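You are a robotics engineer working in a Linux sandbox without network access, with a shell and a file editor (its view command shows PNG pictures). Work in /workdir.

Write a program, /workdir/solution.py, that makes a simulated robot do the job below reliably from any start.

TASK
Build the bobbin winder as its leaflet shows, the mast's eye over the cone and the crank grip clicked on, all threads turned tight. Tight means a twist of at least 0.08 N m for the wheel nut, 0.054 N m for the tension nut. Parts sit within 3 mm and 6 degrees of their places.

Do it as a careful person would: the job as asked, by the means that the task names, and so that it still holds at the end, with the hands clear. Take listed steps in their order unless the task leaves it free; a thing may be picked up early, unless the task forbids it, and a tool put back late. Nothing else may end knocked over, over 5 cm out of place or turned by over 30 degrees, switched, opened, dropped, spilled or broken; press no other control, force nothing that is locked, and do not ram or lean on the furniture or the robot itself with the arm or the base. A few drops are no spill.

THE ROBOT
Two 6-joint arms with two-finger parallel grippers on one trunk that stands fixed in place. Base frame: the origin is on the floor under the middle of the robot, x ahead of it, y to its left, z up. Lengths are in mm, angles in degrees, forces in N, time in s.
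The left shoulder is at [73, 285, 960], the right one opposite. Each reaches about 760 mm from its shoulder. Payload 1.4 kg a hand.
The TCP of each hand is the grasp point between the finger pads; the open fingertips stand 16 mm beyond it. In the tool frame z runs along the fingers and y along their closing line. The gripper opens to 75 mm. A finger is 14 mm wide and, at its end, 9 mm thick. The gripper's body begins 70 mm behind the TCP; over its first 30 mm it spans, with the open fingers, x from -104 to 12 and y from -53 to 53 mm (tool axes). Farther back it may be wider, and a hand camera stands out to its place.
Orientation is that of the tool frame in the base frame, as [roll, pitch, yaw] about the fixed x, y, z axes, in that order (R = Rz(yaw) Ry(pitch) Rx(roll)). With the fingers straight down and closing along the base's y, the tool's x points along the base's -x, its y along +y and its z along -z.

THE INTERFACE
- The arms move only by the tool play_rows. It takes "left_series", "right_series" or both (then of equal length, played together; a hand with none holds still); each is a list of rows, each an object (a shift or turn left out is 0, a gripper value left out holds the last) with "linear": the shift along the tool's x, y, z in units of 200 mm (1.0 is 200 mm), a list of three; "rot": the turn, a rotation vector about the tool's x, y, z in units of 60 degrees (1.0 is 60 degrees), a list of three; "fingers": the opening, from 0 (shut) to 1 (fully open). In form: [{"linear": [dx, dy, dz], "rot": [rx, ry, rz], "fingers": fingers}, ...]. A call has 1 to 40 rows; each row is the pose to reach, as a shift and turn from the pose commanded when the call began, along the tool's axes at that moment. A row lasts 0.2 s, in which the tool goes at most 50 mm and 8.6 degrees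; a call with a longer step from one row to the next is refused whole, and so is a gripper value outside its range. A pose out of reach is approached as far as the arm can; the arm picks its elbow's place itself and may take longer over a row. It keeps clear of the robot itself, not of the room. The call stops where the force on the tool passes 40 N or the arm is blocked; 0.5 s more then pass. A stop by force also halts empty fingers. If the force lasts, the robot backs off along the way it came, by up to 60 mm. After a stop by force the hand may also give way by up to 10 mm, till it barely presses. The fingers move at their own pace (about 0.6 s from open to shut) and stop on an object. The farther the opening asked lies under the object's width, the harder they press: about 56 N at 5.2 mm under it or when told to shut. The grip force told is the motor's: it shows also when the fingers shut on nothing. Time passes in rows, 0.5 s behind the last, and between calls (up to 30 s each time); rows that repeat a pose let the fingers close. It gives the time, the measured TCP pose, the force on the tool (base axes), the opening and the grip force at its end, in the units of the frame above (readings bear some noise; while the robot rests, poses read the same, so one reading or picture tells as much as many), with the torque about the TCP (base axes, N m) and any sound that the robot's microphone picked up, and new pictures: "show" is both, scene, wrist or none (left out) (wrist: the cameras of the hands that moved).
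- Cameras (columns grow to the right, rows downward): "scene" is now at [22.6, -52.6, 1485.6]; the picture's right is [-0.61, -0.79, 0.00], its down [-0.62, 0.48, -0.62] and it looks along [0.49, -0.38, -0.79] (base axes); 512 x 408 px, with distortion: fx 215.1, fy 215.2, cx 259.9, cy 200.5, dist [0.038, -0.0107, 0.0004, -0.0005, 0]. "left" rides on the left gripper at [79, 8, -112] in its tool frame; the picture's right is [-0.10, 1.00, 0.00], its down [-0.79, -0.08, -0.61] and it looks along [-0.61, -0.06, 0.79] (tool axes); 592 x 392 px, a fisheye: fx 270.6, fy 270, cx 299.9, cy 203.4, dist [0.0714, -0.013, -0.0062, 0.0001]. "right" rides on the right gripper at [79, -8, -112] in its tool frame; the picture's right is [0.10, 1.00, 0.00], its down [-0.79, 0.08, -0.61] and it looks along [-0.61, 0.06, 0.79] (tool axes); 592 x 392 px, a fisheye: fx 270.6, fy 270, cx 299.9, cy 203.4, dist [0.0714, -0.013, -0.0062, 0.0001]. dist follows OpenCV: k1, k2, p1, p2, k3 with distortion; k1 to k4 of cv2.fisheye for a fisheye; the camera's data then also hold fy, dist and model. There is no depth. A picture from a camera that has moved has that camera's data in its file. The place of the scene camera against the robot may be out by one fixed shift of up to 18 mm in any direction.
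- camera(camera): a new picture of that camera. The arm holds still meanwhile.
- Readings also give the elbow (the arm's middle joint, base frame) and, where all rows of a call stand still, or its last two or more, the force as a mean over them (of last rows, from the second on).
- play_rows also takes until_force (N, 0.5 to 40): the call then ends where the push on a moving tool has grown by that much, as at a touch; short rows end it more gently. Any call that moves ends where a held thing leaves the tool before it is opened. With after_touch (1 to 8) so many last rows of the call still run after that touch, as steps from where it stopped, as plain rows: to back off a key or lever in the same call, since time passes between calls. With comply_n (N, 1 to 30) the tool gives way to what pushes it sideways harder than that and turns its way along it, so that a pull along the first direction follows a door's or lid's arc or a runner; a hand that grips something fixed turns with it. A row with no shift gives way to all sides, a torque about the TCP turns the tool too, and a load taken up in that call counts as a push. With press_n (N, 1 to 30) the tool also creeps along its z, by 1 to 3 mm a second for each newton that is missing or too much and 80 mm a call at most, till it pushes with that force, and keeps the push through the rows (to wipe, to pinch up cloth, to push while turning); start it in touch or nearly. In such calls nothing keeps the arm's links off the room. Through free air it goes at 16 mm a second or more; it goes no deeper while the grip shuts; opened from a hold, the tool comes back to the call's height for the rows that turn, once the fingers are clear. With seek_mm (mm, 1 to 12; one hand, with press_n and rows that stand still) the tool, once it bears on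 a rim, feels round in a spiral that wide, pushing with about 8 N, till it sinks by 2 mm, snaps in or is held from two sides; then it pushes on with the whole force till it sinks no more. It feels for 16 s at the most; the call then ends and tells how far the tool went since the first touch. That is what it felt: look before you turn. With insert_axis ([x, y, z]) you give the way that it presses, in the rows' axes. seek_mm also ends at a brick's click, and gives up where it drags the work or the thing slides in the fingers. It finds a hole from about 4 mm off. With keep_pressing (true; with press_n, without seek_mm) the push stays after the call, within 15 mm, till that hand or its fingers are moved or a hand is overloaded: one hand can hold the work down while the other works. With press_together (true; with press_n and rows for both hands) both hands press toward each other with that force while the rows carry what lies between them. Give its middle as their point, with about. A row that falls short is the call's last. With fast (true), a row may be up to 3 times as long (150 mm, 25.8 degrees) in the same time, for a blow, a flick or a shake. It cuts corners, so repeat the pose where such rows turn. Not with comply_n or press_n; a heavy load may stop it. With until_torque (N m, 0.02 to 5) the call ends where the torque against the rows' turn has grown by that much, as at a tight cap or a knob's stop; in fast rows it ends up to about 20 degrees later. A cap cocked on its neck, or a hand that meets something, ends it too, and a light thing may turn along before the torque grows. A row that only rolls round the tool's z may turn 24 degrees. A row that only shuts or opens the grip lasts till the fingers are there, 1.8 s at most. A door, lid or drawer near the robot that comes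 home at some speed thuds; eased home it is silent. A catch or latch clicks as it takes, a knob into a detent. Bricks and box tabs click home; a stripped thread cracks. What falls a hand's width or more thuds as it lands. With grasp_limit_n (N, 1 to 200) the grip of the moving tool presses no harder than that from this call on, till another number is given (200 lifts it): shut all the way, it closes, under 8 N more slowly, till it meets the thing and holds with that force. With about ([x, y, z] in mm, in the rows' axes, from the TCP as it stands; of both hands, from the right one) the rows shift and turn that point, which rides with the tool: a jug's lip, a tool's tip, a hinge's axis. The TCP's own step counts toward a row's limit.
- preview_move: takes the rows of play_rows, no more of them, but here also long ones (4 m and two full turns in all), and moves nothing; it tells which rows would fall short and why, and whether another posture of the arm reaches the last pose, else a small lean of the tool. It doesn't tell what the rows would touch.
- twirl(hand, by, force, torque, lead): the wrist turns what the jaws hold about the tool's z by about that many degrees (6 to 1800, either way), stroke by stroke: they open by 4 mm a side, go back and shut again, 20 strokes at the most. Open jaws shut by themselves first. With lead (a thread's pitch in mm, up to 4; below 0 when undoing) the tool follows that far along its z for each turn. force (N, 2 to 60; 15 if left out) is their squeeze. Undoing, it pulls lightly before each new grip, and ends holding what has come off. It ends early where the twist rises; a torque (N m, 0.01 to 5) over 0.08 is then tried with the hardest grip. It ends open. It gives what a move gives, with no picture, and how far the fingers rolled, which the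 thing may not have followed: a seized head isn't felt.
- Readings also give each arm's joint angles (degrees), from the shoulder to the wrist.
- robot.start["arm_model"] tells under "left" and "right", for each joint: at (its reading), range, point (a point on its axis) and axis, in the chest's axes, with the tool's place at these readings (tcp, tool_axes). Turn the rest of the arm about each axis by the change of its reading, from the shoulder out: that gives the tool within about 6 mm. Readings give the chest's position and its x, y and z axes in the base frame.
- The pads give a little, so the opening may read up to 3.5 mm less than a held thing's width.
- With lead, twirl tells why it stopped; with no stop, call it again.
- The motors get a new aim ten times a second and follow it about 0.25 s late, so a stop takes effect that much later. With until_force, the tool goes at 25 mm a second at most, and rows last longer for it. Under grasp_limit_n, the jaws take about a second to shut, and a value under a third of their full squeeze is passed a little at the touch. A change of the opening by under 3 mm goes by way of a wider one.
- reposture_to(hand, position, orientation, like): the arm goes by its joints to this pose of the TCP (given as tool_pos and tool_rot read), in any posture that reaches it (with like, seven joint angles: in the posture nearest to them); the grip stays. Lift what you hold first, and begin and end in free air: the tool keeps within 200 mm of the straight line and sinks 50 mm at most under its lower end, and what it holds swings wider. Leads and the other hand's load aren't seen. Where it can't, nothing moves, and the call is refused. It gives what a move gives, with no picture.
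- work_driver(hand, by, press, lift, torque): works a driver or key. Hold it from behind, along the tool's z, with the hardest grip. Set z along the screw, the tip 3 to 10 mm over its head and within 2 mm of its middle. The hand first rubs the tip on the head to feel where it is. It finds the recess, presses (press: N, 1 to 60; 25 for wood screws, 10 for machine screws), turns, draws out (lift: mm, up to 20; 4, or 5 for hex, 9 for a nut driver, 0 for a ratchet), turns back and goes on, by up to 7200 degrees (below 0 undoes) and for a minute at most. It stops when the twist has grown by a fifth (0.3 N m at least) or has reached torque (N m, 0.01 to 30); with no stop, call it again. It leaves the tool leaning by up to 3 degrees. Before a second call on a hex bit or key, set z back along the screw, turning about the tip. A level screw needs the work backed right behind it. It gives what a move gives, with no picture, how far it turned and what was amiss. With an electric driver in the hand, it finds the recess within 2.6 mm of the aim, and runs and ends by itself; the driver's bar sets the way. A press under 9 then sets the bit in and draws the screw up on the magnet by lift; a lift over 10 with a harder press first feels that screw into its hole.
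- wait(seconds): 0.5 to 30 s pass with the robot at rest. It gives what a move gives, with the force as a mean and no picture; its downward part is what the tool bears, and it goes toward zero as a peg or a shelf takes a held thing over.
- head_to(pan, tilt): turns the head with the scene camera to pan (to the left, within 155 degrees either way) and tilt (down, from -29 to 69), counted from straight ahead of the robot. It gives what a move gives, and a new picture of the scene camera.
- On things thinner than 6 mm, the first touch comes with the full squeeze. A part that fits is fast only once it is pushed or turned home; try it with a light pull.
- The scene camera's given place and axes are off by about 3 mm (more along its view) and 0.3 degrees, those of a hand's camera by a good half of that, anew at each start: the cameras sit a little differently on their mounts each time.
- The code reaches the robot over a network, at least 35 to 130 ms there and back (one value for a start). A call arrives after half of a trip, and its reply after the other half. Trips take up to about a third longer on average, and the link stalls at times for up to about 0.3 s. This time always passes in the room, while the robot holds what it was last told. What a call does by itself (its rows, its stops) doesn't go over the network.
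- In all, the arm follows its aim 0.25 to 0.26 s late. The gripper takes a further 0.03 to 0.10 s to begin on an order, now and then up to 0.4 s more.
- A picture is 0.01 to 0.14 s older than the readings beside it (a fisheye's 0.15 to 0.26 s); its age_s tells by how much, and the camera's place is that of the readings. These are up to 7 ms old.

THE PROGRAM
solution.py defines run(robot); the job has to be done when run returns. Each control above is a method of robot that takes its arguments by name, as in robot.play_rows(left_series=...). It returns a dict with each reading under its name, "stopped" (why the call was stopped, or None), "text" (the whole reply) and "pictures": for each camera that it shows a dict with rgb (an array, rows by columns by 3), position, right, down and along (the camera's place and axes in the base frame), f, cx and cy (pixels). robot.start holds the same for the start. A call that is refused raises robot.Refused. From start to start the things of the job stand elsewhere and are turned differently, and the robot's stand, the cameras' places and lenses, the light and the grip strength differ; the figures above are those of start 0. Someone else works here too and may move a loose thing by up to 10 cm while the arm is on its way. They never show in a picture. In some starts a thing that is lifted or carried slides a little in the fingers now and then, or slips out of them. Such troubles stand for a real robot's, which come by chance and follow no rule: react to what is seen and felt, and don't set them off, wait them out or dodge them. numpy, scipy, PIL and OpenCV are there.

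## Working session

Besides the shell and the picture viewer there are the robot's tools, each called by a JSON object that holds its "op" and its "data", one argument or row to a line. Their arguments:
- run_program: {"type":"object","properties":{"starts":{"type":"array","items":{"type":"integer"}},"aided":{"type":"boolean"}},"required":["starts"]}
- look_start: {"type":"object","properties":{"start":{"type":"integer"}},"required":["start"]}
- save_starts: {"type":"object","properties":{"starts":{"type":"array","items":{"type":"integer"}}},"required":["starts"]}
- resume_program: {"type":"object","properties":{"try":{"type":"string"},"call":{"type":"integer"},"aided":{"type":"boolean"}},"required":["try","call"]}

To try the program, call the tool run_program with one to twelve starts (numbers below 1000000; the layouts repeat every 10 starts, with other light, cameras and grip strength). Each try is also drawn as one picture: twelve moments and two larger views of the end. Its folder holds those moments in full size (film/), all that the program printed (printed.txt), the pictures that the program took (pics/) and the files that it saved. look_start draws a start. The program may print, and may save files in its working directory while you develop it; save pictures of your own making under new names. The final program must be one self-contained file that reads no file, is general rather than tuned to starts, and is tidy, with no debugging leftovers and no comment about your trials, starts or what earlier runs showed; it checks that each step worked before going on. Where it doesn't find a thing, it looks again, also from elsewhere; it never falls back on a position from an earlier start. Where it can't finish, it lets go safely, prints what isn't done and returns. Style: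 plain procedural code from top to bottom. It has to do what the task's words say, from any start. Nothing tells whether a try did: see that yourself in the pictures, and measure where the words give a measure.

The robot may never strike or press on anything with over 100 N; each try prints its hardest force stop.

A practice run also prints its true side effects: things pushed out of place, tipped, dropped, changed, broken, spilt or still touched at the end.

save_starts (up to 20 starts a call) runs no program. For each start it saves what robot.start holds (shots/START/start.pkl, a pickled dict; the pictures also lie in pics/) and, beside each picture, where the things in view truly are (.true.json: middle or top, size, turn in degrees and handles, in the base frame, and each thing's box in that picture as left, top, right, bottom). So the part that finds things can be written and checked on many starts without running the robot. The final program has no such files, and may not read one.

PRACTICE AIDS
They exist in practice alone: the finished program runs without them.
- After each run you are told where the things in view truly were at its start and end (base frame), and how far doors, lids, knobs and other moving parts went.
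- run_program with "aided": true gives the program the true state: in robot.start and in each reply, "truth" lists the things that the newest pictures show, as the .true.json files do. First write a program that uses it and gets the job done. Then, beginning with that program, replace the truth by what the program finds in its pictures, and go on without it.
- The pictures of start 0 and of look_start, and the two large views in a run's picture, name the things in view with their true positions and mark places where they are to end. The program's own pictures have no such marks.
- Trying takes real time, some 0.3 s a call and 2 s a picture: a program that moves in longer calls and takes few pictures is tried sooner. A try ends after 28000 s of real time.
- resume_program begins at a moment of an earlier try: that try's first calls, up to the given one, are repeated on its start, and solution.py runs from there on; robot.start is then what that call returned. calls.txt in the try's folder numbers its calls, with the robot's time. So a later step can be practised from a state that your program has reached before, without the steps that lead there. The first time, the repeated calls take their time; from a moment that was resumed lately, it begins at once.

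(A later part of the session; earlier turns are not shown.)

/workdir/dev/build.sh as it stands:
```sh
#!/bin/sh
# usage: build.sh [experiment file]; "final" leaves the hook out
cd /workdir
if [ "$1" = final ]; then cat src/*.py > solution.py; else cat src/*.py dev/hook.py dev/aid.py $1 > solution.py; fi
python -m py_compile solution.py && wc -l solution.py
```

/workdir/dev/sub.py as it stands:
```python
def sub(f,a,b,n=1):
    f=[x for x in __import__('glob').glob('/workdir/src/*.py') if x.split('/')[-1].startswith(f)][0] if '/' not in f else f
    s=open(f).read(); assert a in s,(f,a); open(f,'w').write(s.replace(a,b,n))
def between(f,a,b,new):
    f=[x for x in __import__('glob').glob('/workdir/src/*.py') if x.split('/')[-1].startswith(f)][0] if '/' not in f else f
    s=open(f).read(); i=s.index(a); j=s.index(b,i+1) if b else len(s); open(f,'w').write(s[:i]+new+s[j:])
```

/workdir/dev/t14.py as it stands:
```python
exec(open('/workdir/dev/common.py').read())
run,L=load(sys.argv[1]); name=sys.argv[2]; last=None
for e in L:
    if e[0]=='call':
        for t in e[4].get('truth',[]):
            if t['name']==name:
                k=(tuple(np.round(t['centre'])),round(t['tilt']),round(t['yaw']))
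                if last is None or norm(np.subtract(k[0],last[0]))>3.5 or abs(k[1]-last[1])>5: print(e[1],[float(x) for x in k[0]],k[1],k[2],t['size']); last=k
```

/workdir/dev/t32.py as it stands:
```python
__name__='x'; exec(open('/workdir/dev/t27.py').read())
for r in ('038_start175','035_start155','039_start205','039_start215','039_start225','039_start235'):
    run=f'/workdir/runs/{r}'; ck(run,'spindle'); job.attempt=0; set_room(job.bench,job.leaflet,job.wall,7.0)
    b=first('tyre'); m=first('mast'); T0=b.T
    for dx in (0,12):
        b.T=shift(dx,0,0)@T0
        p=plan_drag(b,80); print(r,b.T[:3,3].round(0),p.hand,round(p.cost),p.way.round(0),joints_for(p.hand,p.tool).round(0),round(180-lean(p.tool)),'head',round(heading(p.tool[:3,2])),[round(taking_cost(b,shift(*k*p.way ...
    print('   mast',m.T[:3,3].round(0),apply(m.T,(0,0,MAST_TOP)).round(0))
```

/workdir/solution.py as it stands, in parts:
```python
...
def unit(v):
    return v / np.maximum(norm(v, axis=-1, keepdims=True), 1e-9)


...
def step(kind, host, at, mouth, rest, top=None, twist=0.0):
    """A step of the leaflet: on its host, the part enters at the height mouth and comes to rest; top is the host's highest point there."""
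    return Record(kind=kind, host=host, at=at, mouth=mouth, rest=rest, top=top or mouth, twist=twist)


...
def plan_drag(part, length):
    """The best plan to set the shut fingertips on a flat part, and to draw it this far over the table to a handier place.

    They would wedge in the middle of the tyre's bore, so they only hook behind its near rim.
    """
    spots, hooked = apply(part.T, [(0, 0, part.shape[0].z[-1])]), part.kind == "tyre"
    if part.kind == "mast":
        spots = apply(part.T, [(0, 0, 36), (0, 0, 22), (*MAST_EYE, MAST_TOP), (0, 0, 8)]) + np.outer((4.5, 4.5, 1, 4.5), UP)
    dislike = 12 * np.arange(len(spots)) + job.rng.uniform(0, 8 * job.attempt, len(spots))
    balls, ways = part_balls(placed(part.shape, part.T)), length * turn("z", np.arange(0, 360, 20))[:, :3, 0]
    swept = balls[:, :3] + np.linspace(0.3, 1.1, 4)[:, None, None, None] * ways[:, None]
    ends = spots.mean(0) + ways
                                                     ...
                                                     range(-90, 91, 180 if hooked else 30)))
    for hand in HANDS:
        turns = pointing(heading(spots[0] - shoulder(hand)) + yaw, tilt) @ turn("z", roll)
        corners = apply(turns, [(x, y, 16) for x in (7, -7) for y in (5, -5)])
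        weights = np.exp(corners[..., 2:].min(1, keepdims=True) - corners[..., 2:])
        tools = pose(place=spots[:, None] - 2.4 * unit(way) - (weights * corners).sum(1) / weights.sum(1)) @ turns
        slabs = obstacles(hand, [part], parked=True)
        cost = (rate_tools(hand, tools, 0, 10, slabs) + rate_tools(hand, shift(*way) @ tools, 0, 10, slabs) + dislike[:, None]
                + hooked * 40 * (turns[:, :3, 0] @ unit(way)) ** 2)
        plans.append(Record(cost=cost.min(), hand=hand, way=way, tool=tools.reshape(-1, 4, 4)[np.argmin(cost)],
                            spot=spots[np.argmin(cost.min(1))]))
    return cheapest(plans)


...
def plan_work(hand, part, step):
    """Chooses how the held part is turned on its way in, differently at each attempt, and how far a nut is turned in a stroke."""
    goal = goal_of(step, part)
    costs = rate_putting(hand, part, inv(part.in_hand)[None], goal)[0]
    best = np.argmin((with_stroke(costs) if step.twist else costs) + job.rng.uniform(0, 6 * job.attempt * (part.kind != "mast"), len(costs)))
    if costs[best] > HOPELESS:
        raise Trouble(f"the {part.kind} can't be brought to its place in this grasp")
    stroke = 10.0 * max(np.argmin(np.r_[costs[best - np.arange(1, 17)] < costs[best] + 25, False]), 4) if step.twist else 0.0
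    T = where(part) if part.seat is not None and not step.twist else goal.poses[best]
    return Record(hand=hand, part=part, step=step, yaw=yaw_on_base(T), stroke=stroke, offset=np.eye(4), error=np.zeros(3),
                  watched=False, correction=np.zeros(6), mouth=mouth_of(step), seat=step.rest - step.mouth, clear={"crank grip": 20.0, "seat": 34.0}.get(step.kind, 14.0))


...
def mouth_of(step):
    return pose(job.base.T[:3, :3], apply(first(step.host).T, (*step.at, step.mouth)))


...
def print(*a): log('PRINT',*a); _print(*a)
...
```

{"op": "run_program", "data": {
  "starts": [205,215,225,235],
  "aided": true
}}

```text
start 205: the program ran to its end; ended at 305 s after 140 calls; force stops 0; side effects: none; picture: runs/040_start205/film.png
truly, at the start (base frame, mm): winder base middle [486.0, 178.0, 772.0], turned -45.0 degrees; thrust washer middle [280.0, 213.0, 755.0], turned -74.0 degrees; drive wheel middle [529.0, -59.0, 753.0], turned -41.0 degrees; winder spindle middle [549.0, 242.0, 758.0], turned -138.0 degrees; rubber tyre middle [686.0, -59.0, 744.0], turned -55.0 degrees; plastic bobbin middle [629.0, -114.0, 746.0], turned 37.0 degrees; tension disc middle [297.0, 156.0, 755.0], turned -74.0 degrees; tension disc middle [314.0, 98.0, 755.0], turned -74.0 degrees; tension spring middle [470.0, 10.0, 748.0], turned -104.0 degrees; cone rod middle [652.0, 85.0, 788.0], turned -30.0 degrees; cone seat middle [257.0, 35.0, 754.0], turned 23.0 degrees; winding cone middle [518.0, -224.0, 788.0], turned -180.0 degrees; thread mast middle [716.0, 6.0, 759.0], turned -5.0 degrees; wheel nut middle [377.0, 33.0, 745.0], turned 78.0 degrees; crank grip middle [333.0, -16.0, 757.0], turned -59.0 degrees; tension nut middle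 [506.0, 44.0, 745.0], turned -64.0 degrees
truly, at the end (base frame, mm): winder base middle [486.0, 178.0, 772.0], turned -45.0 degrees; thrust washer middle [280.0, 213.0, 755.0], turned -74.0 degrees; drive wheel middle [529.0, -59.0, 753.0], turned -41.0 degrees; winder spindle middle [549.0, 242.0, 758.0], turned -138.0 degrees; rubber tyre middle [603.0, -59.0, 744.0], turned -59.0 degrees; plastic bobbin middle [572.0, -175.0, 746.0], turned 38.0 degrees; tension disc middle [297.0, 156.0, 755.0], turned -74.0 degrees; tension disc middle [314.0, 98.0, 755.0], turned -74.0 degrees; tension spring middle [470.0, 10.0, 748.0], turned -104.0 degrees; cone rod middle [652.0, 85.0, 788.0], turned -30.0 degrees; cone seat middle [257.0, 35.0, 754.0], turned 23.0 degrees; winding cone middle [518.0, -224.0, 788.0], turned -180.0 degrees; thread mast middle [716.0, 6.0, 759.0], turned -5.0 degrees; wheel nut middle [377.0, 33.0, 745.0], turned 78.0 degrees; crank grip middle [333.0, -16.0, 757.0], turned -59.0 degrees; tension nut middle [506.0, 44.0, 745.0], turned -64.0 degrees

start 215: the program ran to its end; ended at 309 s after 135 calls; force stops 0; side effects: none; picture: runs/040_start215/film.png
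truly, at the start (base frame, mm): winder base middle [486.0, 178.0, 772.0], turned -45.0 degrees; thrust washer middle [280.0, 213.0, 755.0], turned -74.0 degrees; drive wheel middle [529.0, -59.0, 753.0], turned -41.0 degrees; winder spindle middle [549.0, 242.0, 758.0], turned -138.0 degrees; rubber tyre middle [686.0, -59.0, 744.0], turned -55.0 degrees; plastic bobbin middle [629.0, -114.0, 746.0], turned 37.0 degrees; tension disc middle [297.0, 156.0, 755.0], turned -74.0 degrees; tension disc middle [314.0, 98.0, 755.0], turned -74.0 degrees; tension spring middle [470.0, 10.0, 748.0], turned -104.0 degrees; cone rod middle [652.0, 85.0, 788.0], turned -30.0 degrees; cone seat middle [257.0, 35.0, 754.0], turned 22.0 degrees; winding cone middle [518.0, -224.0, 788.0], turned -180.0 degrees; thread mast middle [716.0, 6.0, 759.0], turned -5.0 degrees; wheel nut middle [377.0, 33.0, 745.0], turned 78.0 degrees; crank grip middle [333.0, -16.0, 757.0], turned -59.0 degrees; tension nut middle [506.0, 44.0, 745.0], turned -64.0 degrees
truly, at the end (base frame, mm): winder base middle [486.0, 178.0, 772.0], turned -45.0 degrees; thrust washer middle [280.0, 213.0, 755.0], turned -74.0 degrees; drive wheel middle [508.0, -65.0, 753.0], turned -33.0 degrees; winder spindle middle [549.0, 242.0, 758.0], turned -138.0 degrees; rubber tyre middle [619.0, -51.0, 744.0], turned -36.0 degrees; plastic bobbin middle [629.0, -114.0, 746.0], turned 37.0 degrees; tension disc middle [297.0, 156.0, 755.0], turned -74.0 degrees; tension disc middle [314.0, 98.0, 755.0], turned -74.0 degrees; tension spring middle [470.0, 10.0, 748.0], turned -104.0 degrees; cone rod middle [652.0, 85.0, 788.0], turned -30.0 degrees; cone seat middle [257.0, 35.0, 754.0], turned 22.0 degrees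; winding cone middle [518.0, -224.0, 788.0], turned -180.0 degrees; thread mast middle [716.0, 6.0, 759.0], turned -5.0 degrees; wheel nut middle [377.0, 33.0, 745.0], turned 78.0 degrees; crank grip middle [333.0, -16.0, 757.0], turned -59.0 degrees; tension nut middle [506.0, 44.0, 745.0], turned -64.0 degrees

start 225: the program ran to its end; ended at 340 s after 160 calls; force stops 0; side effects: none; picture: runs/040_start225/film.png
truly, at the start (base frame, mm): winder base middle [486.0, 178.0, 772.0], turned -45.0 degrees; thrust washer middle [280.0, 213.0, 755.0], turned -74.0 degrees; drive wheel middle [529.0, -59.0, 753.0], turned -41.0 degrees; winder spindle middle [549.0, 242.0, 758.0], turned -138.0 degrees; rubber tyre middle [686.0, -59.0, 744.0], turned -55.0 degrees; plastic bobbin middle [629.0, -114.0, 746.0], turned 37.0 degrees; tension disc middle [297.0, 156.0, 755.0], turned -74.0 degrees; tension disc middle [314.0, 98.0, 755.0], turned -74.0 degrees; tension spring middle [470.0, 10.0, 748.0], turned -104.0 degrees; cone rod middle [652.0, 85.0, 788.0], turned -30.0 degrees; cone seat middle [257.0, 35.0, 754.0], turned 22.0 degrees; winding cone middle [518.0, -224.0, 788.0], turned -180.0 degrees; thread mast middle [716.0, 6.0, 759.0], turned -5.0 degrees; wheel nut middle [377.0, 33.0, 745.0], turned 78.0 degrees; crank grip middle [333.0, -16.0, 757.0], turned -59.0 degrees; tension nut middle [506.0, 44.0, 745.0], turned -64.0 degrees
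truly, at the end (base frame, mm): winder base middle [486.0, 178.0, 772.0], turned -45.0 degrees; thrust washer middle [280.0, 213.0, 755.0], turned -74.0 degrees; drive wheel middle [529.0, -59.0, 753.0], turned -41.0 degrees; winder spindle middle [549.0, 242.0, 758.0], turned -138.0 degrees; rubber tyre middle [552.0, -75.0, 754.0], turned -50.0 degrees; plastic bobbin middle [629.0, -114.0, 746.0], turned 37.0 degrees; tension disc middle [314.0, 98.0, 755.0], turned -74.0 degrees; tension spring middle [470.0, 10.0, 748.0], turned -104.0 degrees; cone rod middle [652.0, 85.0, 788.0], turned -30.0 degrees; cone seat middle [257.0, 35.0, 754.0], turned 22.0 degrees; winding cone middle [518.0, -224.0, 788.0], turned -180.0 degrees; thread mast middle [716.0, 6.0, 759.0], turned -5.0 degrees; wheel nut middle [377.0, 33.0, 745.0], turned 78.0 degrees; crank grip middle [333.0, -16.0, 757.0], turned -59.0 degrees; tension nut middle [506.0, 44.0, 745.0], turned -64.0 degrees; disc board middle [297.0, 156.0, 746.0], turned -74.0 degrees
rag(t,p); inspect(t); log('NOW',t.T[:3,3].round(0),true_of(t,inb(t.T)))
                                  ~~~~~~~^^^
  File "solution.py", line 2031, in inspect
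    find_again(part)
    ~~~~~~~~~~^^^^^^
  File "solution.py", line 2793, in g
    r=f(*a,**k)
  File "solution.py", line 1980, in find_again
    raise Trouble(f"the {thing.kind} was not found")
<run_path>.Trouble: the tyre was not found

start 235: the program ran to its end; ended at 249 s after 117 calls; force stops 0; side effects: none; picture: runs/040_start235/film.png
truly, at the start (base frame, mm): winder base middle [486.0, 178.0, 772.0], turned -45.0 degrees; thrust washer middle [280.0, 213.0, 755.0], turned -74.0 degrees; drive wheel middle [529.0, -59.0, 753.0], turned -41.0 degrees; winder spindle middle [549.0, 242.0, 758.0], turned -138.0 degrees; rubber tyre middle [686.0, -59.0, 744.0], turned -55.0 degrees; plastic bobbin middle [629.0, -114.0, 746.0], turned 37.0 degrees; tension disc middle [297.0, 156.0, 755.0], turned -74.0 degrees; tension disc middle [314.0, 98.0, 755.0], turned -74.0 degrees; tension spring middle [470.0, 10.0, 748.0], turned -104.0 degrees; cone rod middle [652.0, 85.0, 788.0], turned -30.0 degrees; cone seat middle [257.0, 35.0, 754.0], turned 22.0 degrees; winding cone middle [518.0, -224.0, 788.0], turned -180.0 degrees; thread mast middle [716.0, 6.0, 759.0], turned -5.0 degrees; wheel nut middle [377.0, 33.0, 745.0], turned 78.0 degrees; crank grip middle [333.0, -16.0, 757.0], turned -59.0 degrees; tension nut middle [506.0, 44.0, 745.0], turned -64.0 degrees
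truly, at the end (base frame, mm): winder base middle [486.0, 178.0, 772.0], turned -45.0 degrees; thrust washer middle [280.0, 213.0, 755.0], turned -74.0 degrees; drive wheel middle [527.0, -60.0, 753.0], turned -41.0 degrees; winder spindle middle [549.0, 242.0, 758.0], turned -138.0 degrees; rubber tyre middle [583.0, -87.0, 744.0], turned -51.0 degrees; plastic bobbin middle [629.0, -114.0, 746.0], turned 37.0 degrees; tension disc middle [297.0, 156.0, 755.0], turned -74.0 degrees; tension disc middle [314.0, 98.0, 755.0], turned -74.0 degrees; tension spring middle [470.0, 10.0, 748.0], turned -104.0 degrees; cone rod middle [652.0, 85.0, 788.0], turned -30.0 degrees; cone seat middle [257.0, 35.0, 754.0], turned 22.0 degrees; winding cone middle [518.0, -224.0, 788.0], turned -180.0 degrees; thread mast middle [716.0, 6.0, 759.0], turned -5.0 degrees; wheel nut middle [377.0, 33.0, 745.0], turned 78.0 degrees; crank grip middle [333.0, -16.0, 757.0], turned -59.0 degrees; tension nut middle [506.0, 44.0, 745.0], turned -64.0 degrees
```

```bash
cd /workdir; for r in runs/040_*; do echo == $r; grep -E "PRINT|END|DRAG|NOW|TEXT|FIND" $r/log.txt | cut -c1-150; python dev/t14.py $(basename $r) "rubber tyre"; done
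```

```text
== runs/040_start205
[84 181]  DRAG tyre left 12 [-80.   0.   0.] lean 50 from [703. -33. 740.] spot [-4.  4.  7.]
[101 225]  FIND AGAIN tyre
[104 228] NOW [672. -29. 740.] [-1.8 -4.5 -0.5  0. ]
[104 228]  DRAG tyre right 3 [-40.   0.   0.] lean 45 from [672. -29. 740.] spot [-4.  4.  7.]
[119 264]  FIND AGAIN tyre
[122 266] NOW [614. -32. 740.] [-2.7 -1.1 -0.5  0. ]
[122 266]  DRAG tyre left 28 [ -7. -39.   0.] lean 45 from [614. -32. 740.] spot [-5. -3.  8.]
[137 302]  FIND AGAIN tyre
[140 305] NOW [617. -37. 740.] [-1.8 -3.1 -0.5  0. ]
[140 305] END cpu 65.94
0 [686.0, -59.0, 744.0] 0 -55 [27.0, 27.0, 9.0]
91 [657.0, -53.0, 744.0] 0 -58 [27.0, 27.0, 9.0]
109 [624.0, -52.0, 750.0] 25 -61 [27.0, 27.0, 9.0]
111 [601.0, -51.0, 744.0] 0 -62 [27.0, 27.0, 9.0]
127 [603.0, -58.0, 748.0] 16 -58 [27.0, 27.0, 9.0]
129 [603.0, -59.0, 744.0] 0 -59 [27.0, 27.0, 9.0]
== runs/040_start215
[86 186]  DRAG tyre right 6 [-80.   0.   0.] lean 50 from [697. -42. 740.] spot [-4.  4.  7.]
[103 230]  FIND AGAIN tyre
[113 255] NOW [681. -38. 740.] [-2.7 -1.8 -0.5  0. ]
[113 255]  DRAG tyre right 4 [-40.   0.   0.] lean 45 from [681. -38. 740.] spot [-4.  4.  7.]
[125 287] NOW [655. -36. 739.] [0.8 0.1 0.2 0. ]
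[125 287]  DRAG tyre right 3 [-40.   0.   0.] lean 40 from [655. -36. 739.] spot [-4.  4.  8.]
[135 309] NOW [632. -33. 739.] [-1.6 -3.8  0.4  0. ]
[135 309] END cpu 58.03
0 [686.0, -59.0, 744.0] 0 -55 [27.0, 27.0, 9.0]
93 [668.0, -56.0, 744.0] 0 -42 [27.0, 27.0, 9.0]
120 [641.0, -55.0, 751.0] 38 -46 [27.0, 27.0, 9.0]
122 [646.0, -54.0, 744.0] 0 -39 [27.0, 27.0, 9.0]
130 [618.0, -53.0, 750.0] 29 -42 [27.0, 27.0, 9.0]
132 [619.0, -51.0, 744.0] 0 -36 [27.0, 27.0, 9.0]
== runs/040_start225
[74 151]  DRAG tyre right 7 [-80.   0.   0.] lean 50 from [697. -38. 740.] spot [-4.  4.  7.]
[84 174] NOW [640. -32. 740.] [-0.8 -4.5 -0.6  0. ]
[84 174]  DRAG tyre right 6 [-31. -26.   0.] lean 30 from [640. -32. 740.] spot [-6.  0.  8.]
[99 210]  FIND AGAIN tyre
    p=plan_drag(t,40); drag(t,p); inspect(t); log('NOW',t.T[:3,3].round(0),true_of(t,inb(t.T)))
[160 340] PRINT rag(t,p); inspect(t); log('NOW',t.T[:3,3].round(0),true_of(t,inb(t.T)))
[160 340] END cpu 69.6
0 [686.0, -59.0, 744.0] 0 -55 [27.0, 27.0, 9.0]
79 [619.0, -55.0, 753.0] 50 -58 [27.0, 27.0, 9.0]
81 [627.0, -53.0, 744.0] 0 -42 [27.0, 27.0, 9.0]
89 [600.0, -66.0, 746.0] 9 -35 [27.0, 27.0, 9.0]
91 [582.0, -75.0, 790.0] 9 -35 [27.0, 27.0, 9.0]
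93 [552.0, -75.0, 754.0] 0 -50 [27.0, 27.0, 9.0]
== runs/040_start235
[84 175]  DRAG tyre right 6 [-80.   0.   0.] lean 50 from [696. -39. 740.] spot [-4.  4.  7.]
[94 198] NOW [640. -33. 739.] [-0.3 -4.9  0.5  0. ]
[94 198]  DRAG tyre right 6 [-31. -26.   0.] lean 30 from [640. -33. 739.] spot [-6.  0.  7.]
[104 221] NOW [617. -49. 738.] [-4.3 -7.1  1.1  0. ]
[104 221]  DRAG tyre right 19 [-20. -35.   0.] lean 30 from [617. -49. 738.] spot [-5. -1.  7.]
[117 249] NOW [602. -70. 738.] [-5.8 -5.4  1.6  0. ]
[117 249] END cpu 55.98
0 [686.0, -59.0, 744.0] 0 -55 [27.0, 27.0, 9.0]
89 [619.0, -56.0, 753.0] 49 -61 [27.0, 27.0, 9.0]
91 [627.0, -55.0, 744.0] 0 -50 [27.0, 27.0, 9.0]
99 [600.0, -69.0, 745.0] 4 -52 [27.0, 27.0, 9.0]
109 [583.0, -86.0, 745.0] 4 -48 [27.0, 27.0, 9.0]
```

```bash
cd /workdir; cat > /tmp/e.py <<'E'
exec(open('dev/sub.py').read())
sub('g','hooked * 40 * (turns[:, :3, 0] @ unit(way)) ** 2)','hooked * 40 * ((turns[:, :3, 0] @ unit(way)) ** 2 + (abs(tilt) < 45)))')
sub('g','so they only hook behind its near rim.','so they come in low and only hook behind its near rim.')
E
python /tmp/e.py; python dev/t32.py | grep -v mast | head -4; dev/build.sh final; sed -n 1,40p solution.py; grep -nEi "open\(|pickle|truth|debug|earlier|trial|todo|start [0-9]|layout" solution.py; python - <<'E'
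import ast,re
s=open('/workdir/solution.py').read(); t=ast.parse(s)
names=[n.name for n in t.body if isinstance(n,(ast.FunctionDef,ast.ClassDef))]
for n in t.body:
    if isinstance(n,ast.Assign):
        names+=[x.id for tg in n.targets for x in ast.walk(tg) if isinstance(x,ast.Name)]
print('unused',[n for n in names if len(re.findall(r'\b'+n+r'\b',s))<2]); print('dups',[n for n in set(names) if names.count(n)>1]); print('longest',max(map(len,s.splitlines())), sum(len(l)>150 for l in s.splitlines()))
E
grep -n "print(" solution.py
```

```text
038_start175 [699. -37. 740.] right 3 [-80.   0.   0.] [ 31.  79.  52.  -3. -18.  76.] 55 head 8 [27, 13, 3, 2, 2]
038_start175 [711. -37. 740.] right 4 [-80.   0.   0.] [ 30.  83.  44.   2. -18.  76.] 55 head 7 [200, 20, 12, 2, 2]
035_start155 [700. -40. 740.] right 3 [-80.   0.   0.] [ 30.  78.  52.  -3. -19.  76.] 55 head 7 [26, 12, 3, 2, 2]
035_start155 [712. -40. 740.] right 4 [-80.   0.   0.] [ 30.  82.  43.   2. -18.  76.] 55 head 7 [200, 20, 12, 2, 2]
2723 solution.py
"""Builds the bobbin winder in the order of its leaflet.

The head camera finds the bench and the winder's base. The hand cameras find the parts by fitting
their outlines, and the same fits calibrate the soft arms. Lengths are in mm; poses are 4 x 4
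matrices in the robot's base frame.
"""
from contextlib import suppress
from types import SimpleNamespace as Record

import cv2
import numpy as np
from numpy.linalg import inv, norm
from scipy.spatial.transform import Rotation

HANDS = ("left", "right")
TABLE = 740.0
UP = np.array([0.0, 0.0, 1.0])

job = Record()      # all that is known about the robot, the room and the parts during a run


# ------------------------------------------------------------------ geometry

def unit(v):
    return v / np.maximum(norm(v, axis=-1, keepdims=True), 1e-9)


def pose(rotation=np.eye(3), place=(0, 0, 0)):
    rotation, place = np.asarray(rotation, float), np.asarray(place, float)
    T = np.zeros(np.broadcast_shapes(rotation.shape[:-2], place.shape[:-1]) + (4, 4))
    T[..., :3, :3], T[..., :3, 3], T[..., 3, 3] = rotation, place, 1
    return T


def shift(x, y, z):
    return pose(place=np.stack(np.broadcast_arrays(x, y, z), -1))


def turn(axis, degrees):
    """The pose of a turn about the x, y or z axis."""
1936:    """Looks for the base round its last place. If it has moved, the earlier sightings keep the old site."""
unused []
dups []
longest 170 1
2630:        print(f"The {part.kind} was felt to go home; it shows poorly there, and nowhere else.")
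2677:            print(f"The {hand} hand didn't get clear: {trouble}")
2691:            print(f"Trying the {step.kind} again: {trouble}")
2703:            print(f"Looking round again: {trouble}")
2717:        print(f"Not done ({trouble}):", ", ".join(step.kind for step in to_do))
2723:            print(f"The {hand} hand isn't parked: {trouble}")
```

```bash
cd /workdir; cat > /tmp/e.py <<'E'
exec(open('dev/sub.py').read())
sub('h','''watched=False, correction=np.zeros(6), mouth=mouth_of(step), seat=step.rest - step.mouth, clear={"crank grip": 20.0, "seat": 34.0}.get(step.kind, 14.0))''','''watched=False, correction=np.zeros(6), mouth=mouth_of(step), seat=step.rest - step.mouth,
                  clear={"crank grip": 20.0, "seat": 34.0}.get(step.kind, 14.0))''')
E
python /tmp/e.py; dev/build.sh final; rm -rf out/src_041; cp -r src out/src_041; cp solution.py out/solution_041.py
```

```text
2724 solution.py
```

{"op": "run_program", "data": {
  "starts": [240,241,242,243,244,245,246,247,248,249]
}}

```text
start 240: the program ran to its end; ended at 1612 s after 764 calls; force stops 0; side effects: none; picture: runs/041_start240/film.png
truly, at the start (base frame, mm): winder base middle [572.0, -241.0, 772.0], turned -82.0 degrees; thrust washer middle [402.0, -104.0, 755.0], turned -80.0 degrees; drive wheel middle [468.0, -608.0, 753.0], turned 116.0 degrees; winder spindle middle [496.0, -476.0, 758.0], turned 66.0 degrees; rubber tyre middle [407.0, -299.0, 744.0], turned -126.0 degrees; plastic bobbin middle [342.0, -234.0, 746.0], turned -16.0 degrees; tension disc middle [412.0, -163.0, 755.0], turned -80.0 degrees; tension disc middle [422.0, -222.0, 755.0], turned -80.0 degrees; tension spring middle [383.0, -387.0, 748.0], turned 47.0 degrees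; cone rod middle [589.0, -444.0, 788.0], turned -81.0 degrees; cone seat middle [356.0, -513.0, 754.0], turned 75.0 degrees; winding cone middle [280.0, -401.0, 788.0], turned 39.0 degrees; thread mast middle [524.0, -548.0, 748.0], turned 77.0 degrees; wheel nut middle [424.0, -436.0, 745.0], turned 25.0 degrees; crank grip middle [459.0, -349.0, 757.0], turned 119.0 degrees; tension nut middle [296.0, -256.0, 745.0], turned -93.0 degrees
truly, at the end (base frame, mm): winder base middle [571.0, -241.0, 772.0], turned -82.0 degrees; drive wheel middle [578.0, -292.0, 778.0], turned -138.0 degrees; winder spindle middle [586.0, -348.0, 779.0], turned 35.0 degrees; rubber tyre middle [586.0, -348.0, 769.0], turned 171.0 degrees; plastic bobbin middle [586.0, -347.0, 788.0], turned -49.0 degrees; tension disc middle [543.0, -220.0, 780.0], turned -81.0 degrees; tension disc middle [543.0, -220.0, 775.0], turned -31.0 degrees; tension spring middle [542.0, -220.0, 790.0], turned 78.0 degrees; cone seat middle [553.0, -148.0, 774.0], turned 123.0 degrees; winding cone middle [552.0, -149.0, 812.0], turned 117.0 degrees; thread mast middle [573.0, -170.0, 824.0], turned -82.0 degrees; wheel nut middle [579.0, -292.0, 797.0], turned -82.0 degrees; crank grip middle [557.0, -268.0, 792.0], turned 87.0 degrees; tension nut middle [543.0, -220.0, 803.0], turned 32.0 degrees; rivet post middle [340.0, 150.0, 752.0], turned -90.0 degrees; disc board middle [412.0, -163.0, 746.0], turned -80.0 degrees
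Trying the mast again: the fingers missed the mast

start 241: the program ran to its end; ended at 2120 s after 973 calls; force stops 0; side effects: none; picture: runs/041_start241/film.png
truly, at the start (base frame, mm): winder base middle [465.0, 166.0, 772.0], turned -33.0 degrees; thrust washer middle [266.0, 175.0, 755.0], turned -42.0 degrees; drive wheel middle [453.0, -85.0, 753.0], turned 125.0 degrees; winder spindle middle [250.0, 81.0, 758.0], turned 180.0 degrees; rubber tyre middle [396.0, 36.0, 744.0], turned -114.0 degrees; plastic bobbin middle [206.0, 208.0, 746.0], turned 58.0 degrees; tension disc middle [311.0, 135.0, 755.0], turned -42.0 degrees; tension disc middle [355.0, 94.0, 755.0], turned -42.0 degrees; tension spring middle [320.0, -62.0, 748.0], turned -120.0 degrees; cone rod middle [642.0, -20.0, 788.0], turned -44.0 degrees; cone seat middle [618.0, -129.0, 754.0], turned 120.0 degrees; winding cone middle [496.0, -254.0, 788.0], turned 149.0 degrees; thread mast middle [513.0, -150.0, 765.0], turned 40.0 degrees; wheel nut middle [368.0, -47.0, 745.0], turned 169.0 degrees; crank grip middle [211.0, 11.0, 757.0], turned -85.0 degrees; tension nut middle [292.0, -10.0, 745.0], turned 162.0 degrees
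truly, at the end (base frame, mm): winder base middle [465.0, 166.0, 772.0], turned -33.0 degrees; drive wheel middle [508.0, 137.0, 778.0], turned -118.0 degrees; winder spindle middle [555.0, 107.0, 779.0], turned -146.0 degrees; rubber tyre middle [555.0, 107.0, 769.0], turned -118.0 degrees; plastic bobbin middle [555.0, 106.0, 788.0], turned -142.0 degrees; tension disc middle [430.0, 159.0, 775.0], turned -14.0 degrees; tension disc middle [431.0, 159.0, 780.0], turned -23.0 degrees; tension spring middle [429.0, 160.0, 790.0], turned -90.0 degrees; cone seat middle [382.0, 215.0, 774.0], turned -97.0 degrees; winding cone middle [383.0, 214.0, 812.0], turned -151.0 degrees; thread mast middle [412.0, 214.0, 824.0], turned -33.0 degrees; wheel nut middle [508.0, 137.0, 797.0], turned 57.0 degrees; crank grip middle [480.0, 152.0, 792.0], turned 15.0 degrees; tension nut middle [430.0, 159.0, 803.0], turned -10.0 degrees; strap ring middle [201.0, 336.0, 755.0], turned -45.0 degrees; ring saddle middle [163.0, 297.0, 757.0], turned -45.0 degrees
Trying the seat again: the seat didn't go on
Trying the seat again: the seat didn't go on

start 242: the program ran to its end; ended at 1556 s after 788 calls; force stops 0; side effects: none; picture: runs/041_start242/film.png
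truly, at the start (base frame, mm): winder base middle [544.0, 168.0, 772.0], turned 141.0 degrees; thrust washer middle [368.0, 122.0, 755.0], turned -43.0 degrees; drive wheel middle [632.0, -73.0, 753.0], turned -133.0 degrees; winder spindle middle [456.0, -102.0, 758.0], turned -34.0 degrees; rubber tyre middle [388.0, -8.0, 744.0], turned -118.0 degrees; plastic bobbin middle [293.0, 42.0, 746.0], turned 127.0 degrees; tension disc middle [411.0, 81.0, 755.0], turned -43.0 degrees; tension disc middle [455.0, 39.0, 755.0], turned -43.0 degrees; tension spring middle [475.0, 104.0, 748.0], turned 170.0 degrees; cone rod middle [690.0, 64.0, 788.0], turned -41.0 degrees; cone seat middle [540.0, -34.0, 754.0], turned 119.0 degrees; winding cone middle [526.0, -196.0, 788.0], turned 33.0 degrees; thread mast middle [692.0, -200.0, 748.0], turned 101.0 degrees; wheel nut middle [445.0, -36.0, 745.0], turned -64.0 degrees; crank grip middle [335.0, 221.0, 757.0], turned 14.0 degrees; tension nut middle [658.0, -183.0, 745.0], turned -73.0 degrees
truly, at the end (base frame, mm): winder base middle [544.0, 168.0, 772.0], turned 141.0 degrees; drive wheel middle [504.0, 201.0, 778.0], turned -43.0 degrees; winder spindle middle [460.0, 236.0, 779.0], turned -28.0 degrees; rubber tyre middle [460.0, 237.0, 769.0], turned -122.0 degrees; plastic bobbin middle [460.0, 237.0, 788.0], turned 153.0 degrees; tension disc middle [580.0, 172.0, 780.0], turned -29.0 degrees; tension disc middle [580.0, 172.0, 775.0], turned -19.0 degrees; tension spring middle [579.0, 172.0, 790.0], turned -174.0 degrees; cone seat middle [622.0, 113.0, 774.0], turned 146.0 degrees; winding cone middle [621.0, 114.0, 812.0], turned 78.0 degrees; thread mast middle [592.0, 115.0, 824.0], turned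 141.0 degrees; wheel nut middle [504.0, 201.0, 797.0], turned 178.0 degrees; crank grip middle [482.0, 177.0, 792.0], turned 69.0 degrees; tension nut middle [579.0, 172.0, 803.0], turned 178.0 degrees; ring saddle middle [205.0, 325.0, 757.0], turned -45.0 degrees; ring saddle middle [269.0, 262.0, 757.0], turned -45.0 degrees

start 243: the program ran to its end; ended at 1526 s after 809 calls; force stops 0; side effects: none; picture: runs/041_start243/film.png
truly, at the start (base frame, mm): winder base middle [487.0, -197.0, 772.0], turned -90.0 degrees; thrust washer middle [340.0, -14.0, 755.0], turned -81.0 degrees; drive wheel middle [343.0, -314.0, 753.0], turned -98.0 degrees; winder spindle middle [208.0, -16.0, 758.0], turned 98.0 degrees; rubber tyre middle [215.0, -149.0, 744.0], turned 131.0 degrees; plastic bobbin middle [262.0, -315.0, 746.0], turned 50.0 degrees; tension disc middle [349.0, -73.0, 755.0], turned -81.0 degrees; tension disc middle [358.0, -133.0, 755.0], turned -81.0 degrees; tension spring middle [247.0, -240.0, 748.0], turned 157.0 degrees; cone rod middle [490.0, -403.0, 788.0], turned -89.0 degrees; cone seat middle [313.0, -211.0, 754.0], turned 174.0 degrees; winding cone middle [288.0, -473.0, 788.0], turned 137.0 degrees; thread mast middle [428.0, -465.0, 748.0], turned -136.0 degrees; wheel nut middle [352.0, 73.0, 745.0], turned -74.0 degrees; crank grip middle [474.0, -4.0, 757.0], turned 34.0 degrees; tension nut middle [213.0, -345.0, 745.0], turned 145.0 degrees
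truly, at the end (base frame, mm): winder base middle [486.0, -197.0, 772.0], turned -90.0 degrees; drive wheel middle [487.0, -249.0, 778.0], turned -98.0 degrees; winder spindle middle [486.0, -305.0, 779.0], turned -13.0 degrees; rubber tyre middle [485.0, -305.0, 769.0], turned 17.0 degrees; plastic bobbin middle [486.0, -304.0, 788.0], turned 51.0 degrees; tension disc middle [461.0, -172.0, 780.0], turned -101.0 degrees; tension disc middle [462.0, -172.0, 775.0], turned -51.0 degrees; tension spring middle [462.0, -171.0, 790.0], turned -93.0 degrees; cone seat middle [482.0, -102.0, 774.0], turned 122.0 degrees; winding cone middle [482.0, -103.0, 812.0], turned -132.0 degrees; thread mast middle [497.0, -127.0, 824.0], turned -90.0 degrees; wheel nut middle [486.0, -249.0, 797.0], turned 104.0 degrees; crank grip middle [455.0, -245.0, 792.0], turned -6.0 degrees; tension nut middle [461.0, -172.0, 803.0], turned 41.0 degrees; rivet post middle [240.0, 250.0, 752.0], turned -90.0 degrees; dome nut middle [300.0, 250.0, 746.0], turned -90.0 degrees

start 244: the program ran to its end; ended at 1620 s after 787 calls; force stops 0; side effects: none; picture: runs/041_start244/film.png
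truly, at the start (base frame, mm): winder base middle [552.0, 203.0, 772.0], turned -48.0 degrees; thrust washer middle [338.0, 206.0, 755.0], turned -45.0 degrees; drive wheel middle [575.0, -41.0, 753.0], turned 77.0 degrees; winder spindle middle [356.0, 59.0, 758.0], turned -127.0 degrees; rubber tyre middle [393.0, 295.0, 744.0], turned -150.0 degrees; plastic bobbin middle [313.0, 82.0, 746.0], turned 162.0 degrees; tension disc middle [380.0, 163.0, 755.0], turned -45.0 degrees; tension disc middle [423.0, 121.0, 755.0], turned -45.0 degrees; tension spring middle [551.0, -161.0, 748.0], turned -141.0 degrees; cone rod middle [681.0, 81.0, 788.0], turned -39.0 degrees; cone seat middle [497.0, 51.0, 754.0], turned 132.0 degrees; winding cone middle [619.0, -138.0, 788.0], turned 131.0 degrees; thread mast middle [664.0, -70.0, 749.0], turned 81.0 degrees; wheel nut middle [258.0, 188.0, 745.0], turned 70.0 degrees; crank grip middle [430.0, 194.0, 757.0], turned -174.0 degrees; tension nut middle [663.0, 16.0, 745.0], turned -163.0 degrees
truly, at the end (base frame, mm): winder base middle [552.0, 202.0, 772.0], turned -48.0 degrees; drive wheel middle [586.0, 164.0, 778.0], turned 163.0 degrees; winder spindle middle [624.0, 123.0, 779.0], turned -121.0 degrees; rubber tyre middle [624.0, 123.0, 769.0], turned 180.0 degrees; plastic bobbin middle [625.0, 123.0, 788.0], turned -160.0 degrees; tension disc middle [517.0, 204.0, 775.0], turned -18.0 degrees; tension disc middle [516.0, 204.0, 780.0], turned -30.0 degrees; tension spring middle [516.0, 204.0, 790.0], turned -113.0 degrees; cone seat middle [485.0, 269.0, 774.0], turned 160.0 degrees; winding cone middle [485.0, 269.0, 812.0], turned 160.0 degrees; thread mast middle [514.0, 262.0, 825.0], turned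 -49.0 degrees; wheel nut middle [587.0, 164.0, 797.0], turned -4.0 degrees; crank grip middle [596.0, 194.0, 792.0], turned -125.0 degrees; tension nut middle [516.0, 204.0, 803.0], turned 59.0 degrees; ring saddle middle [233.0, 368.0, 757.0], turned -45.0 degrees; dome nut middle [208.0, 287.0, 746.0], turned -45.0 degrees

start 245: the program ran to its end; ended at 2550 s after 1137 calls; force stops 0; side effects: none; picture: runs/041_start245/film.png
truly, at the start (base frame, mm): winder base middle [486.0, 178.0, 772.0], turned -45.0 degrees; thrust washer middle [280.0, 213.0, 755.0], turned -74.0 degrees; drive wheel middle [529.0, -59.0, 753.0], turned -41.0 degrees; winder spindle middle [549.0, 242.0, 758.0], turned -138.0 degrees; rubber tyre middle [686.0, -59.0, 744.0], turned -55.0 degrees; plastic bobbin middle [629.0, -114.0, 746.0], turned 37.0 degrees; tension disc middle [297.0, 156.0, 755.0], turned -74.0 degrees; tension disc middle [314.0, 98.0, 755.0], turned -74.0 degrees; tension spring middle [470.0, 10.0, 748.0], turned -104.0 degrees; cone rod middle [652.0, 85.0, 788.0], turned -30.0 degrees; cone seat middle [257.0, 35.0, 754.0], turned 22.0 degrees; winding cone middle [518.0, -224.0, 788.0], turned -180.0 degrees; thread mast middle [716.0, 6.0, 759.0], turned -5.0 degrees; wheel nut middle [377.0, 33.0, 745.0], turned 78.0 degrees; crank grip middle [333.0, -16.0, 757.0], turned -59.0 degrees; tension nut middle [506.0, 44.0, 745.0], turned -64.0 degrees
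truly, at the end (base frame, mm): winder base middle [486.0, 178.0, 772.0], turned -45.0 degrees; drive wheel middle [523.0, 141.0, 778.0], turned 168.0 degrees; winder spindle middle [562.0, 102.0, 779.0], turned -155.0 degrees; rubber tyre middle [562.0, 102.0, 769.0], turned -100.0 degrees; plastic bobbin middle [563.0, 102.0, 788.0], turned 89.0 degrees; tension disc middle [451.0, 179.0, 775.0], turned -35.0 degrees; tension disc middle [451.0, 178.0, 780.0], turned -36.0 degrees; tension spring middle [450.0, 179.0, 790.0], turned -100.0 degrees; cone seat middle [416.0, 243.0, 774.0], turned 66.0 degrees; winding cone middle [416.0, 243.0, 812.0], turned -136.0 degrees; thread mast middle [444.0, 236.0, 824.0], turned -45.0 degrees; wheel nut middle [523.0, 141.0, 797.0], turned -56.0 degrees; crank grip middle [529.0, 173.0, 792.0], turned 53.0 degrees; tension nut middle [451.0, 179.0, 803.0], turned 180.0 degrees; ring saddle middle [198.0, 332.0, 757.0], turned -45.0 degrees; strap ring middle [237.0, 371.0, 755.0], turned -45.0 degrees
Trying the wheel again: the wheel isn't where it was
Trying the bobbin again: the base isn't where it was
Trying the bobbin again: the base isn't where it was
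Trying the mast again: the mast didn't go on
Trying the mast again: the mast didn't go on
Trying the mast again: the fingers missed the mast

start 246: the program ran to its end; ended at 1800 s after 878 calls; force stops 0; side effects: none; picture: runs/041_start246/film.png
truly, at the start (base frame, mm): winder base middle [432.0, 217.0, 772.0], turned -50.0 degrees; thrust washer middle [252.0, 123.0, 755.0], turned -81.0 degrees; drive wheel middle [531.0, -44.0, 753.0], turned 117.0 degrees; winder spindle middle [371.0, -124.0, 758.0], turned -7.0 degrees; rubber tyre middle [249.0, 266.0, 744.0], turned -25.0 degrees; plastic bobbin middle [344.0, -71.0, 746.0], turned 146.0 degrees; tension disc middle [262.0, 64.0, 755.0], turned -81.0 degrees; tension disc middle [271.0, 5.0, 755.0], turned -81.0 degrees; tension spring middle [433.0, -165.0, 748.0], turned 29.0 degrees; cone rod middle [584.0, 90.0, 788.0], turned -46.0 degrees; cone seat middle [701.0, -28.0, 754.0], turned -160.0 degrees; winding cone middle [534.0, -212.0, 788.0], turned 8.0 degrees; thread mast middle [680.0, -105.0, 750.0], turned -49.0 degrees; wheel nut middle [438.0, 75.0, 745.0], turned -21.0 degrees; crank grip middle [366.0, 145.0, 757.0], turned 0.0 degrees; tension nut middle [411.0, -38.0, 745.0], turned -139.0 degrees
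truly, at the end (base frame, mm): winder base middle [432.0, 217.0, 772.0], turned -50.0 degrees; drive wheel middle [466.0, 177.0, 778.0], turned -150.0 degrees; winder spindle middle [502.0, 135.0, 779.0], turned -2.0 degrees; rubber tyre middle [502.0, 135.0, 769.0], turned -2.0 degrees; plastic bobbin middle [501.0, 135.0, 788.0], turned 173.0 degrees; tension disc middle [397.0, 220.0, 775.0], turned -20.0 degrees; tension disc middle [397.0, 220.0, 780.0], turned -30.0 degrees; tension spring middle [398.0, 220.0, 790.0], turned 63.0 degrees; cone seat middle [367.0, 287.0, 774.0], turned -148.0 degrees; winding cone middle [367.0, 285.0, 812.0], turned 97.0 degrees; thread mast middle [396.0, 279.0, 824.0], turned -50.0 degrees; wheel nut middle [466.0, 177.0, 797.0], turned -98.0 degrees; crank grip middle [450.0, 205.0, 792.0], turned -27.0 degrees; tension nut middle [397.0, 220.0, 803.0], turned 55.0 degrees; strap ring middle [202.0, 336.0, 755.0], turned -45.0 degrees; ring saddle middle [163.0, 297.0, 757.0], turned -45.0 degrees
Trying the cone again: the cone didn't go on
Trying the cone again: the cone didn't go on
Trying the mast again: the mast isn't where it was

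start 247: the program ran to its end; ended at 1468 s after 730 calls; force stops 0; side effects: none; picture: runs/041_start247/film.png
truly, at the start (base frame, mm): winder base middle [522.0, -210.0, 772.0], turned 72.0 degrees; thrust washer middle [390.0, -170.0, 755.0], turned -90.0 degrees; drive wheel middle [421.0, -620.0, 753.0], turned -175.0 degrees; winder spindle middle [270.0, -196.0, 758.0], turned 98.0 degrees; rubber tyre middle [356.0, -527.0, 744.0], turned -84.0 degrees; plastic bobbin middle [364.0, -92.0, 746.0], turned 90.0 degrees; tension disc middle [390.0, -230.0, 755.0], turned -90.0 degrees; tension disc middle [390.0, -290.0, 755.0], turned -90.0 degrees; tension spring middle [507.0, -611.0, 748.0], turned 75.0 degrees; cone rod middle [577.0, -500.0, 788.0], turned -94.0 degrees; cone seat middle [365.0, -367.0, 754.0], turned -65.0 degrees; winding cone middle [504.0, -404.0, 788.0], turned -48.0 degrees; thread mast middle [366.0, -508.0, 748.0], turned -156.0 degrees; wheel nut middle [318.0, -102.0, 745.0], turned -124.0 degrees; crank grip middle [329.0, -197.0, 757.0], turned 177.0 degrees; tension nut middle [440.0, -412.0, 745.0], turned 163.0 degrees
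truly, at the end (base frame, mm): winder base middle [522.0, -210.0, 772.0], turned 72.0 degrees; drive wheel middle [538.0, -161.0, 778.0], turned -91.0 degrees; winder spindle middle [555.0, -107.0, 779.0], turned 93.0 degrees; rubber tyre middle [555.0, -107.0, 769.0], turned -37.0 degrees; plastic bobbin middle [555.0, -107.0, 788.0], turned 87.0 degrees; tension disc middle [538.0, -241.0, 780.0], turned -108.0 degrees; cone seat middle [498.0, -302.0, 774.0], turned -53.0 degrees; winding cone middle [497.0, -301.0, 812.0], turned -26.0 degrees; thread mast middle [489.0, -273.0, 824.0], turned 72.0 degrees; wheel nut middle [538.0, -160.0, 797.0], turned 76.0 degrees; crank grip middle [506.0, -160.0, 792.0], turned 161.0 degrees; tension nut middle [538.0, -241.0, 803.0], turned -6.0 degrees; disc board middle [390.0, -230.0, 746.0], turned -90.0 degrees; stiffener strip middle [435.0, 325.0, 754.0], turned -90.0 degrees; rivet post middle [290.0, 100.0, 752.0], turned -90.0 degrees; dome nut middle [350.0, 100.0, 746.0], turned -90.0 degrees

start 248: the program ran to its end; ended at 1612 s after 782 calls; force stops 0; side effects: none; picture: runs/041_start248/film.png
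truly, at the start (base frame, mm): winder base middle [523.0, 52.0, 772.0], turned -35.0 degrees; thrust washer middle [325.0, 85.0, 755.0], turned -45.0 degrees; drive wheel middle [540.0, -182.0, 753.0], turned -48.0 degrees; winder spindle middle [264.0, 121.0, 758.0], turned 173.0 degrees; rubber tyre middle [302.0, -31.0, 744.0], turned 124.0 degrees; plastic bobbin middle [523.0, -289.0, 746.0], turned -155.0 degrees; tension disc middle [368.0, 42.0, 755.0], turned -45.0 degrees; tension disc middle [410.0, 0.0, 755.0], turned -45.0 degrees; tension spring middle [347.0, -106.0, 748.0], turned -52.0 degrees; cone rod middle [696.0, -54.0, 788.0], turned -59.0 degrees; cone seat middle [426.0, 216.0, 754.0], turned 157.0 degrees; winding cone middle [583.0, -265.0, 788.0], turned -67.0 degrees; thread mast middle [655.0, -100.0, 764.0], turned 22.0 degrees; wheel nut middle [393.0, -123.0, 745.0], turned -121.0 degrees; crank grip middle [472.0, -73.0, 757.0], turned 88.0 degrees; tension nut middle [291.0, 176.0, 745.0], turned 112.0 degrees
truly, at the end (base frame, mm): winder base middle [523.0, 51.0, 772.0], turned -35.0 degrees; drive wheel middle [565.0, 21.0, 778.0], turned -63.0 degrees; winder spindle middle [611.0, -11.0, 779.0], turned -149.0 degrees; rubber tyre middle [611.0, -11.0, 769.0], turned 145.0 degrees; plastic bobbin middle [610.0, -11.0, 788.0], turned -125.0 degrees; tension disc middle [488.0, 46.0, 780.0], turned -35.0 degrees; cone seat middle [443.0, 102.0, 774.0], turned 149.0 degrees; winding cone middle [442.0, 102.0, 812.0], turned -17.0 degrees; thread mast middle [472.0, 101.0, 824.0], turned -35.0 degrees; wheel nut middle [566.0, 21.0, 797.0], turned 84.0 degrees; crank grip middle [537.0, 7.0, 792.0], turned 99.0 degrees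; tension nut middle [488.0, 45.0, 803.0], turned -47.0 degrees; strap ring middle [209.0, 329.0, 755.0], turned -45.0 degrees; ring saddle middle [170.0, 290.0, 757.0], turned -45.0 degrees; strap ring middle [272.0, 265.0, 755.0], turned -45.0 degrees; leather washer middle [244.0, 364.0, 755.0], turned -45.0 degrees

start 249: the program ran to its end; ended at 1909 s after 912 calls; force stops 0; side effects: none; picture: runs/041_start249/film.png
truly, at the start (base frame, mm): winder base middle [563.0, 168.0, 772.0], turned 135.0 degrees; thrust washer middle [337.0, 119.0, 755.0], turned -36.0 degrees; drive wheel middle [642.0, -180.0, 753.0], turned -144.0 degrees; winder spindle middle [519.0, 50.0, 758.0], turned -122.0 degrees; rubber tyre middle [389.0, 216.0, 744.0], turned -160.0 degrees; plastic bobbin middle [544.0, -93.0, 746.0], turned -173.0 degrees; tension disc middle [385.0, 83.0, 755.0], turned -36.0 degrees; tension disc middle [434.0, 48.0, 755.0], turned -36.0 degrees; tension spring middle [612.0, -29.0, 748.0], turned -113.0 degrees; cone rod middle [663.0, 25.0, 789.0], turned -50.0 degrees; cone seat middle [487.0, -10.0, 754.0], turned 117.0 degrees; winding cone middle [489.0, -120.0, 788.0], turned 81.0 degrees; thread mast middle [734.0, -23.0, 765.0], turned 39.0 degrees; wheel nut middle [424.0, 150.0, 745.0], turned -14.0 degrees; crank grip middle [274.0, 219.0, 757.0], turned -55.0 degrees; tension nut middle [325.0, 12.0, 745.0], turned -144.0 degrees
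truly, at the end (base frame, mm): winder base middle [563.0, 168.0, 772.0], turned 135.0 degrees; drive wheel middle [526.0, 205.0, 778.0], turned -47.0 degrees; winder spindle middle [487.0, 244.0, 779.0], turned -114.0 degrees; rubber tyre middle [486.0, 244.0, 769.0], turned 161.0 degrees; plastic bobbin middle [487.0, 244.0, 788.0], turned -124.0 degrees; tension disc middle [598.0, 168.0, 780.0], turned -15.0 degrees; tension disc middle [599.0, 168.0, 775.0], turned -15.0 degrees; cone seat middle [633.0, 104.0, 774.0], turned 141.0 degrees; winding cone middle [635.0, 104.0, 812.0], turned 100.0 degrees; thread mast middle [604.0, 109.0, 824.0], turned 135.0 degrees; wheel nut middle [527.0, 204.0, 797.0], turned -157.0 degrees; crank grip middle [503.0, 183.0, 792.0], turned 36.0 degrees; tension nut middle [599.0, 168.0, 803.0], turned 46.0 degrees; ring saddle middle [233.0, 297.0, 757.0], turned -45.0 degrees; strap ring middle [272.0, 336.0, 755.0], turned -45.0 degrees; ring saddle middle [170.0, 361.0, 757.0], turned -45.0 degrees
```

```bash
cd /workdir; cmp solution.py out/solution_041.py && echo same; ls runs/041_start247 runs/041_start247/film; ls runs/041_start247/pics | wc -l; head -c 1200 runs/041_start247/calls.txt; echo; grep -n -iE "torque|snap|click|heard" runs/041_start247/calls.txt | cut -c1-260 | head -40
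```

```text
same
runs/041_start247:
calls.txt
film
film.png
pics
printed.txt
solution.py

runs/041_start247/film:
00_0s.png
01_31s.png
02_85s.png
03_171s.png
04_239s.png
05_342s.png
06_530s.png
07_733s.png
08_905s.png
09_1063s.png
10_1322s.png
11_1468s.png
392
1 0.8 s reposture_to
2 1.5 s reposture_to
3 5.1 s play_rows
4 7.2 s play_rows
5 8.3 s head_to
6 10.6 s reposture_to
7 13.6 s play_rows
8 13.7 s camera
9 15.9 s reposture_to
10 19.5 s play_rows
11 19.6 s camera
12 22.1 s reposture_to
13 24.2 s play_rows
14 24.3 s camera
15 25.6 s reposture_to
16 27.8 s play_rows
17 27.9 s camera
18 29.2 s reposture_to
19 31.4 s play_rows
20 31.4 s camera
21 32.7 s reposture_to
22 34.9 s play_rows
23 35.0 s camera
24 36.2 s reposture_to
25 40.2 s play_rows
26 41.0 s reposture_to
27 45.9 s play_rows
28 46.0 s camera
29 47.8 s reposture_to
30 49.9 s play_rows
31 50.0 s camera
32 52.4 s reposture_to
33 53.9 s play_rows
34 54.0 s camera
35 55.4 s reposture_to
36 57.7 s play_rows
37 57.8 s camera
38 59.2 s reposture_to
39 61.6 s play_rows
40 61.6 s camera
41 63.1 s reposture_to
42 65.3 s play_rows
43 65.3 s camera
44 66.9 s reposture_to
45 72.7 s play_rows
46 73.5 s reposture_to
47 77.8 s play_rows
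48 77.8 s camera
49 78.8 s reposture_to
50 81.0 s play_rows
51 81.0 s camera
52 81.9 s reposture_to
53 85.3 s play_rows
54 85.3 s camera
55 86.2 s reposture_to
56 88.4 s play_rows
57 88.5 s camera
58 89.3 s reposture_to
59 92.1 s play_rows
60 92.2 s camera
61 9
```

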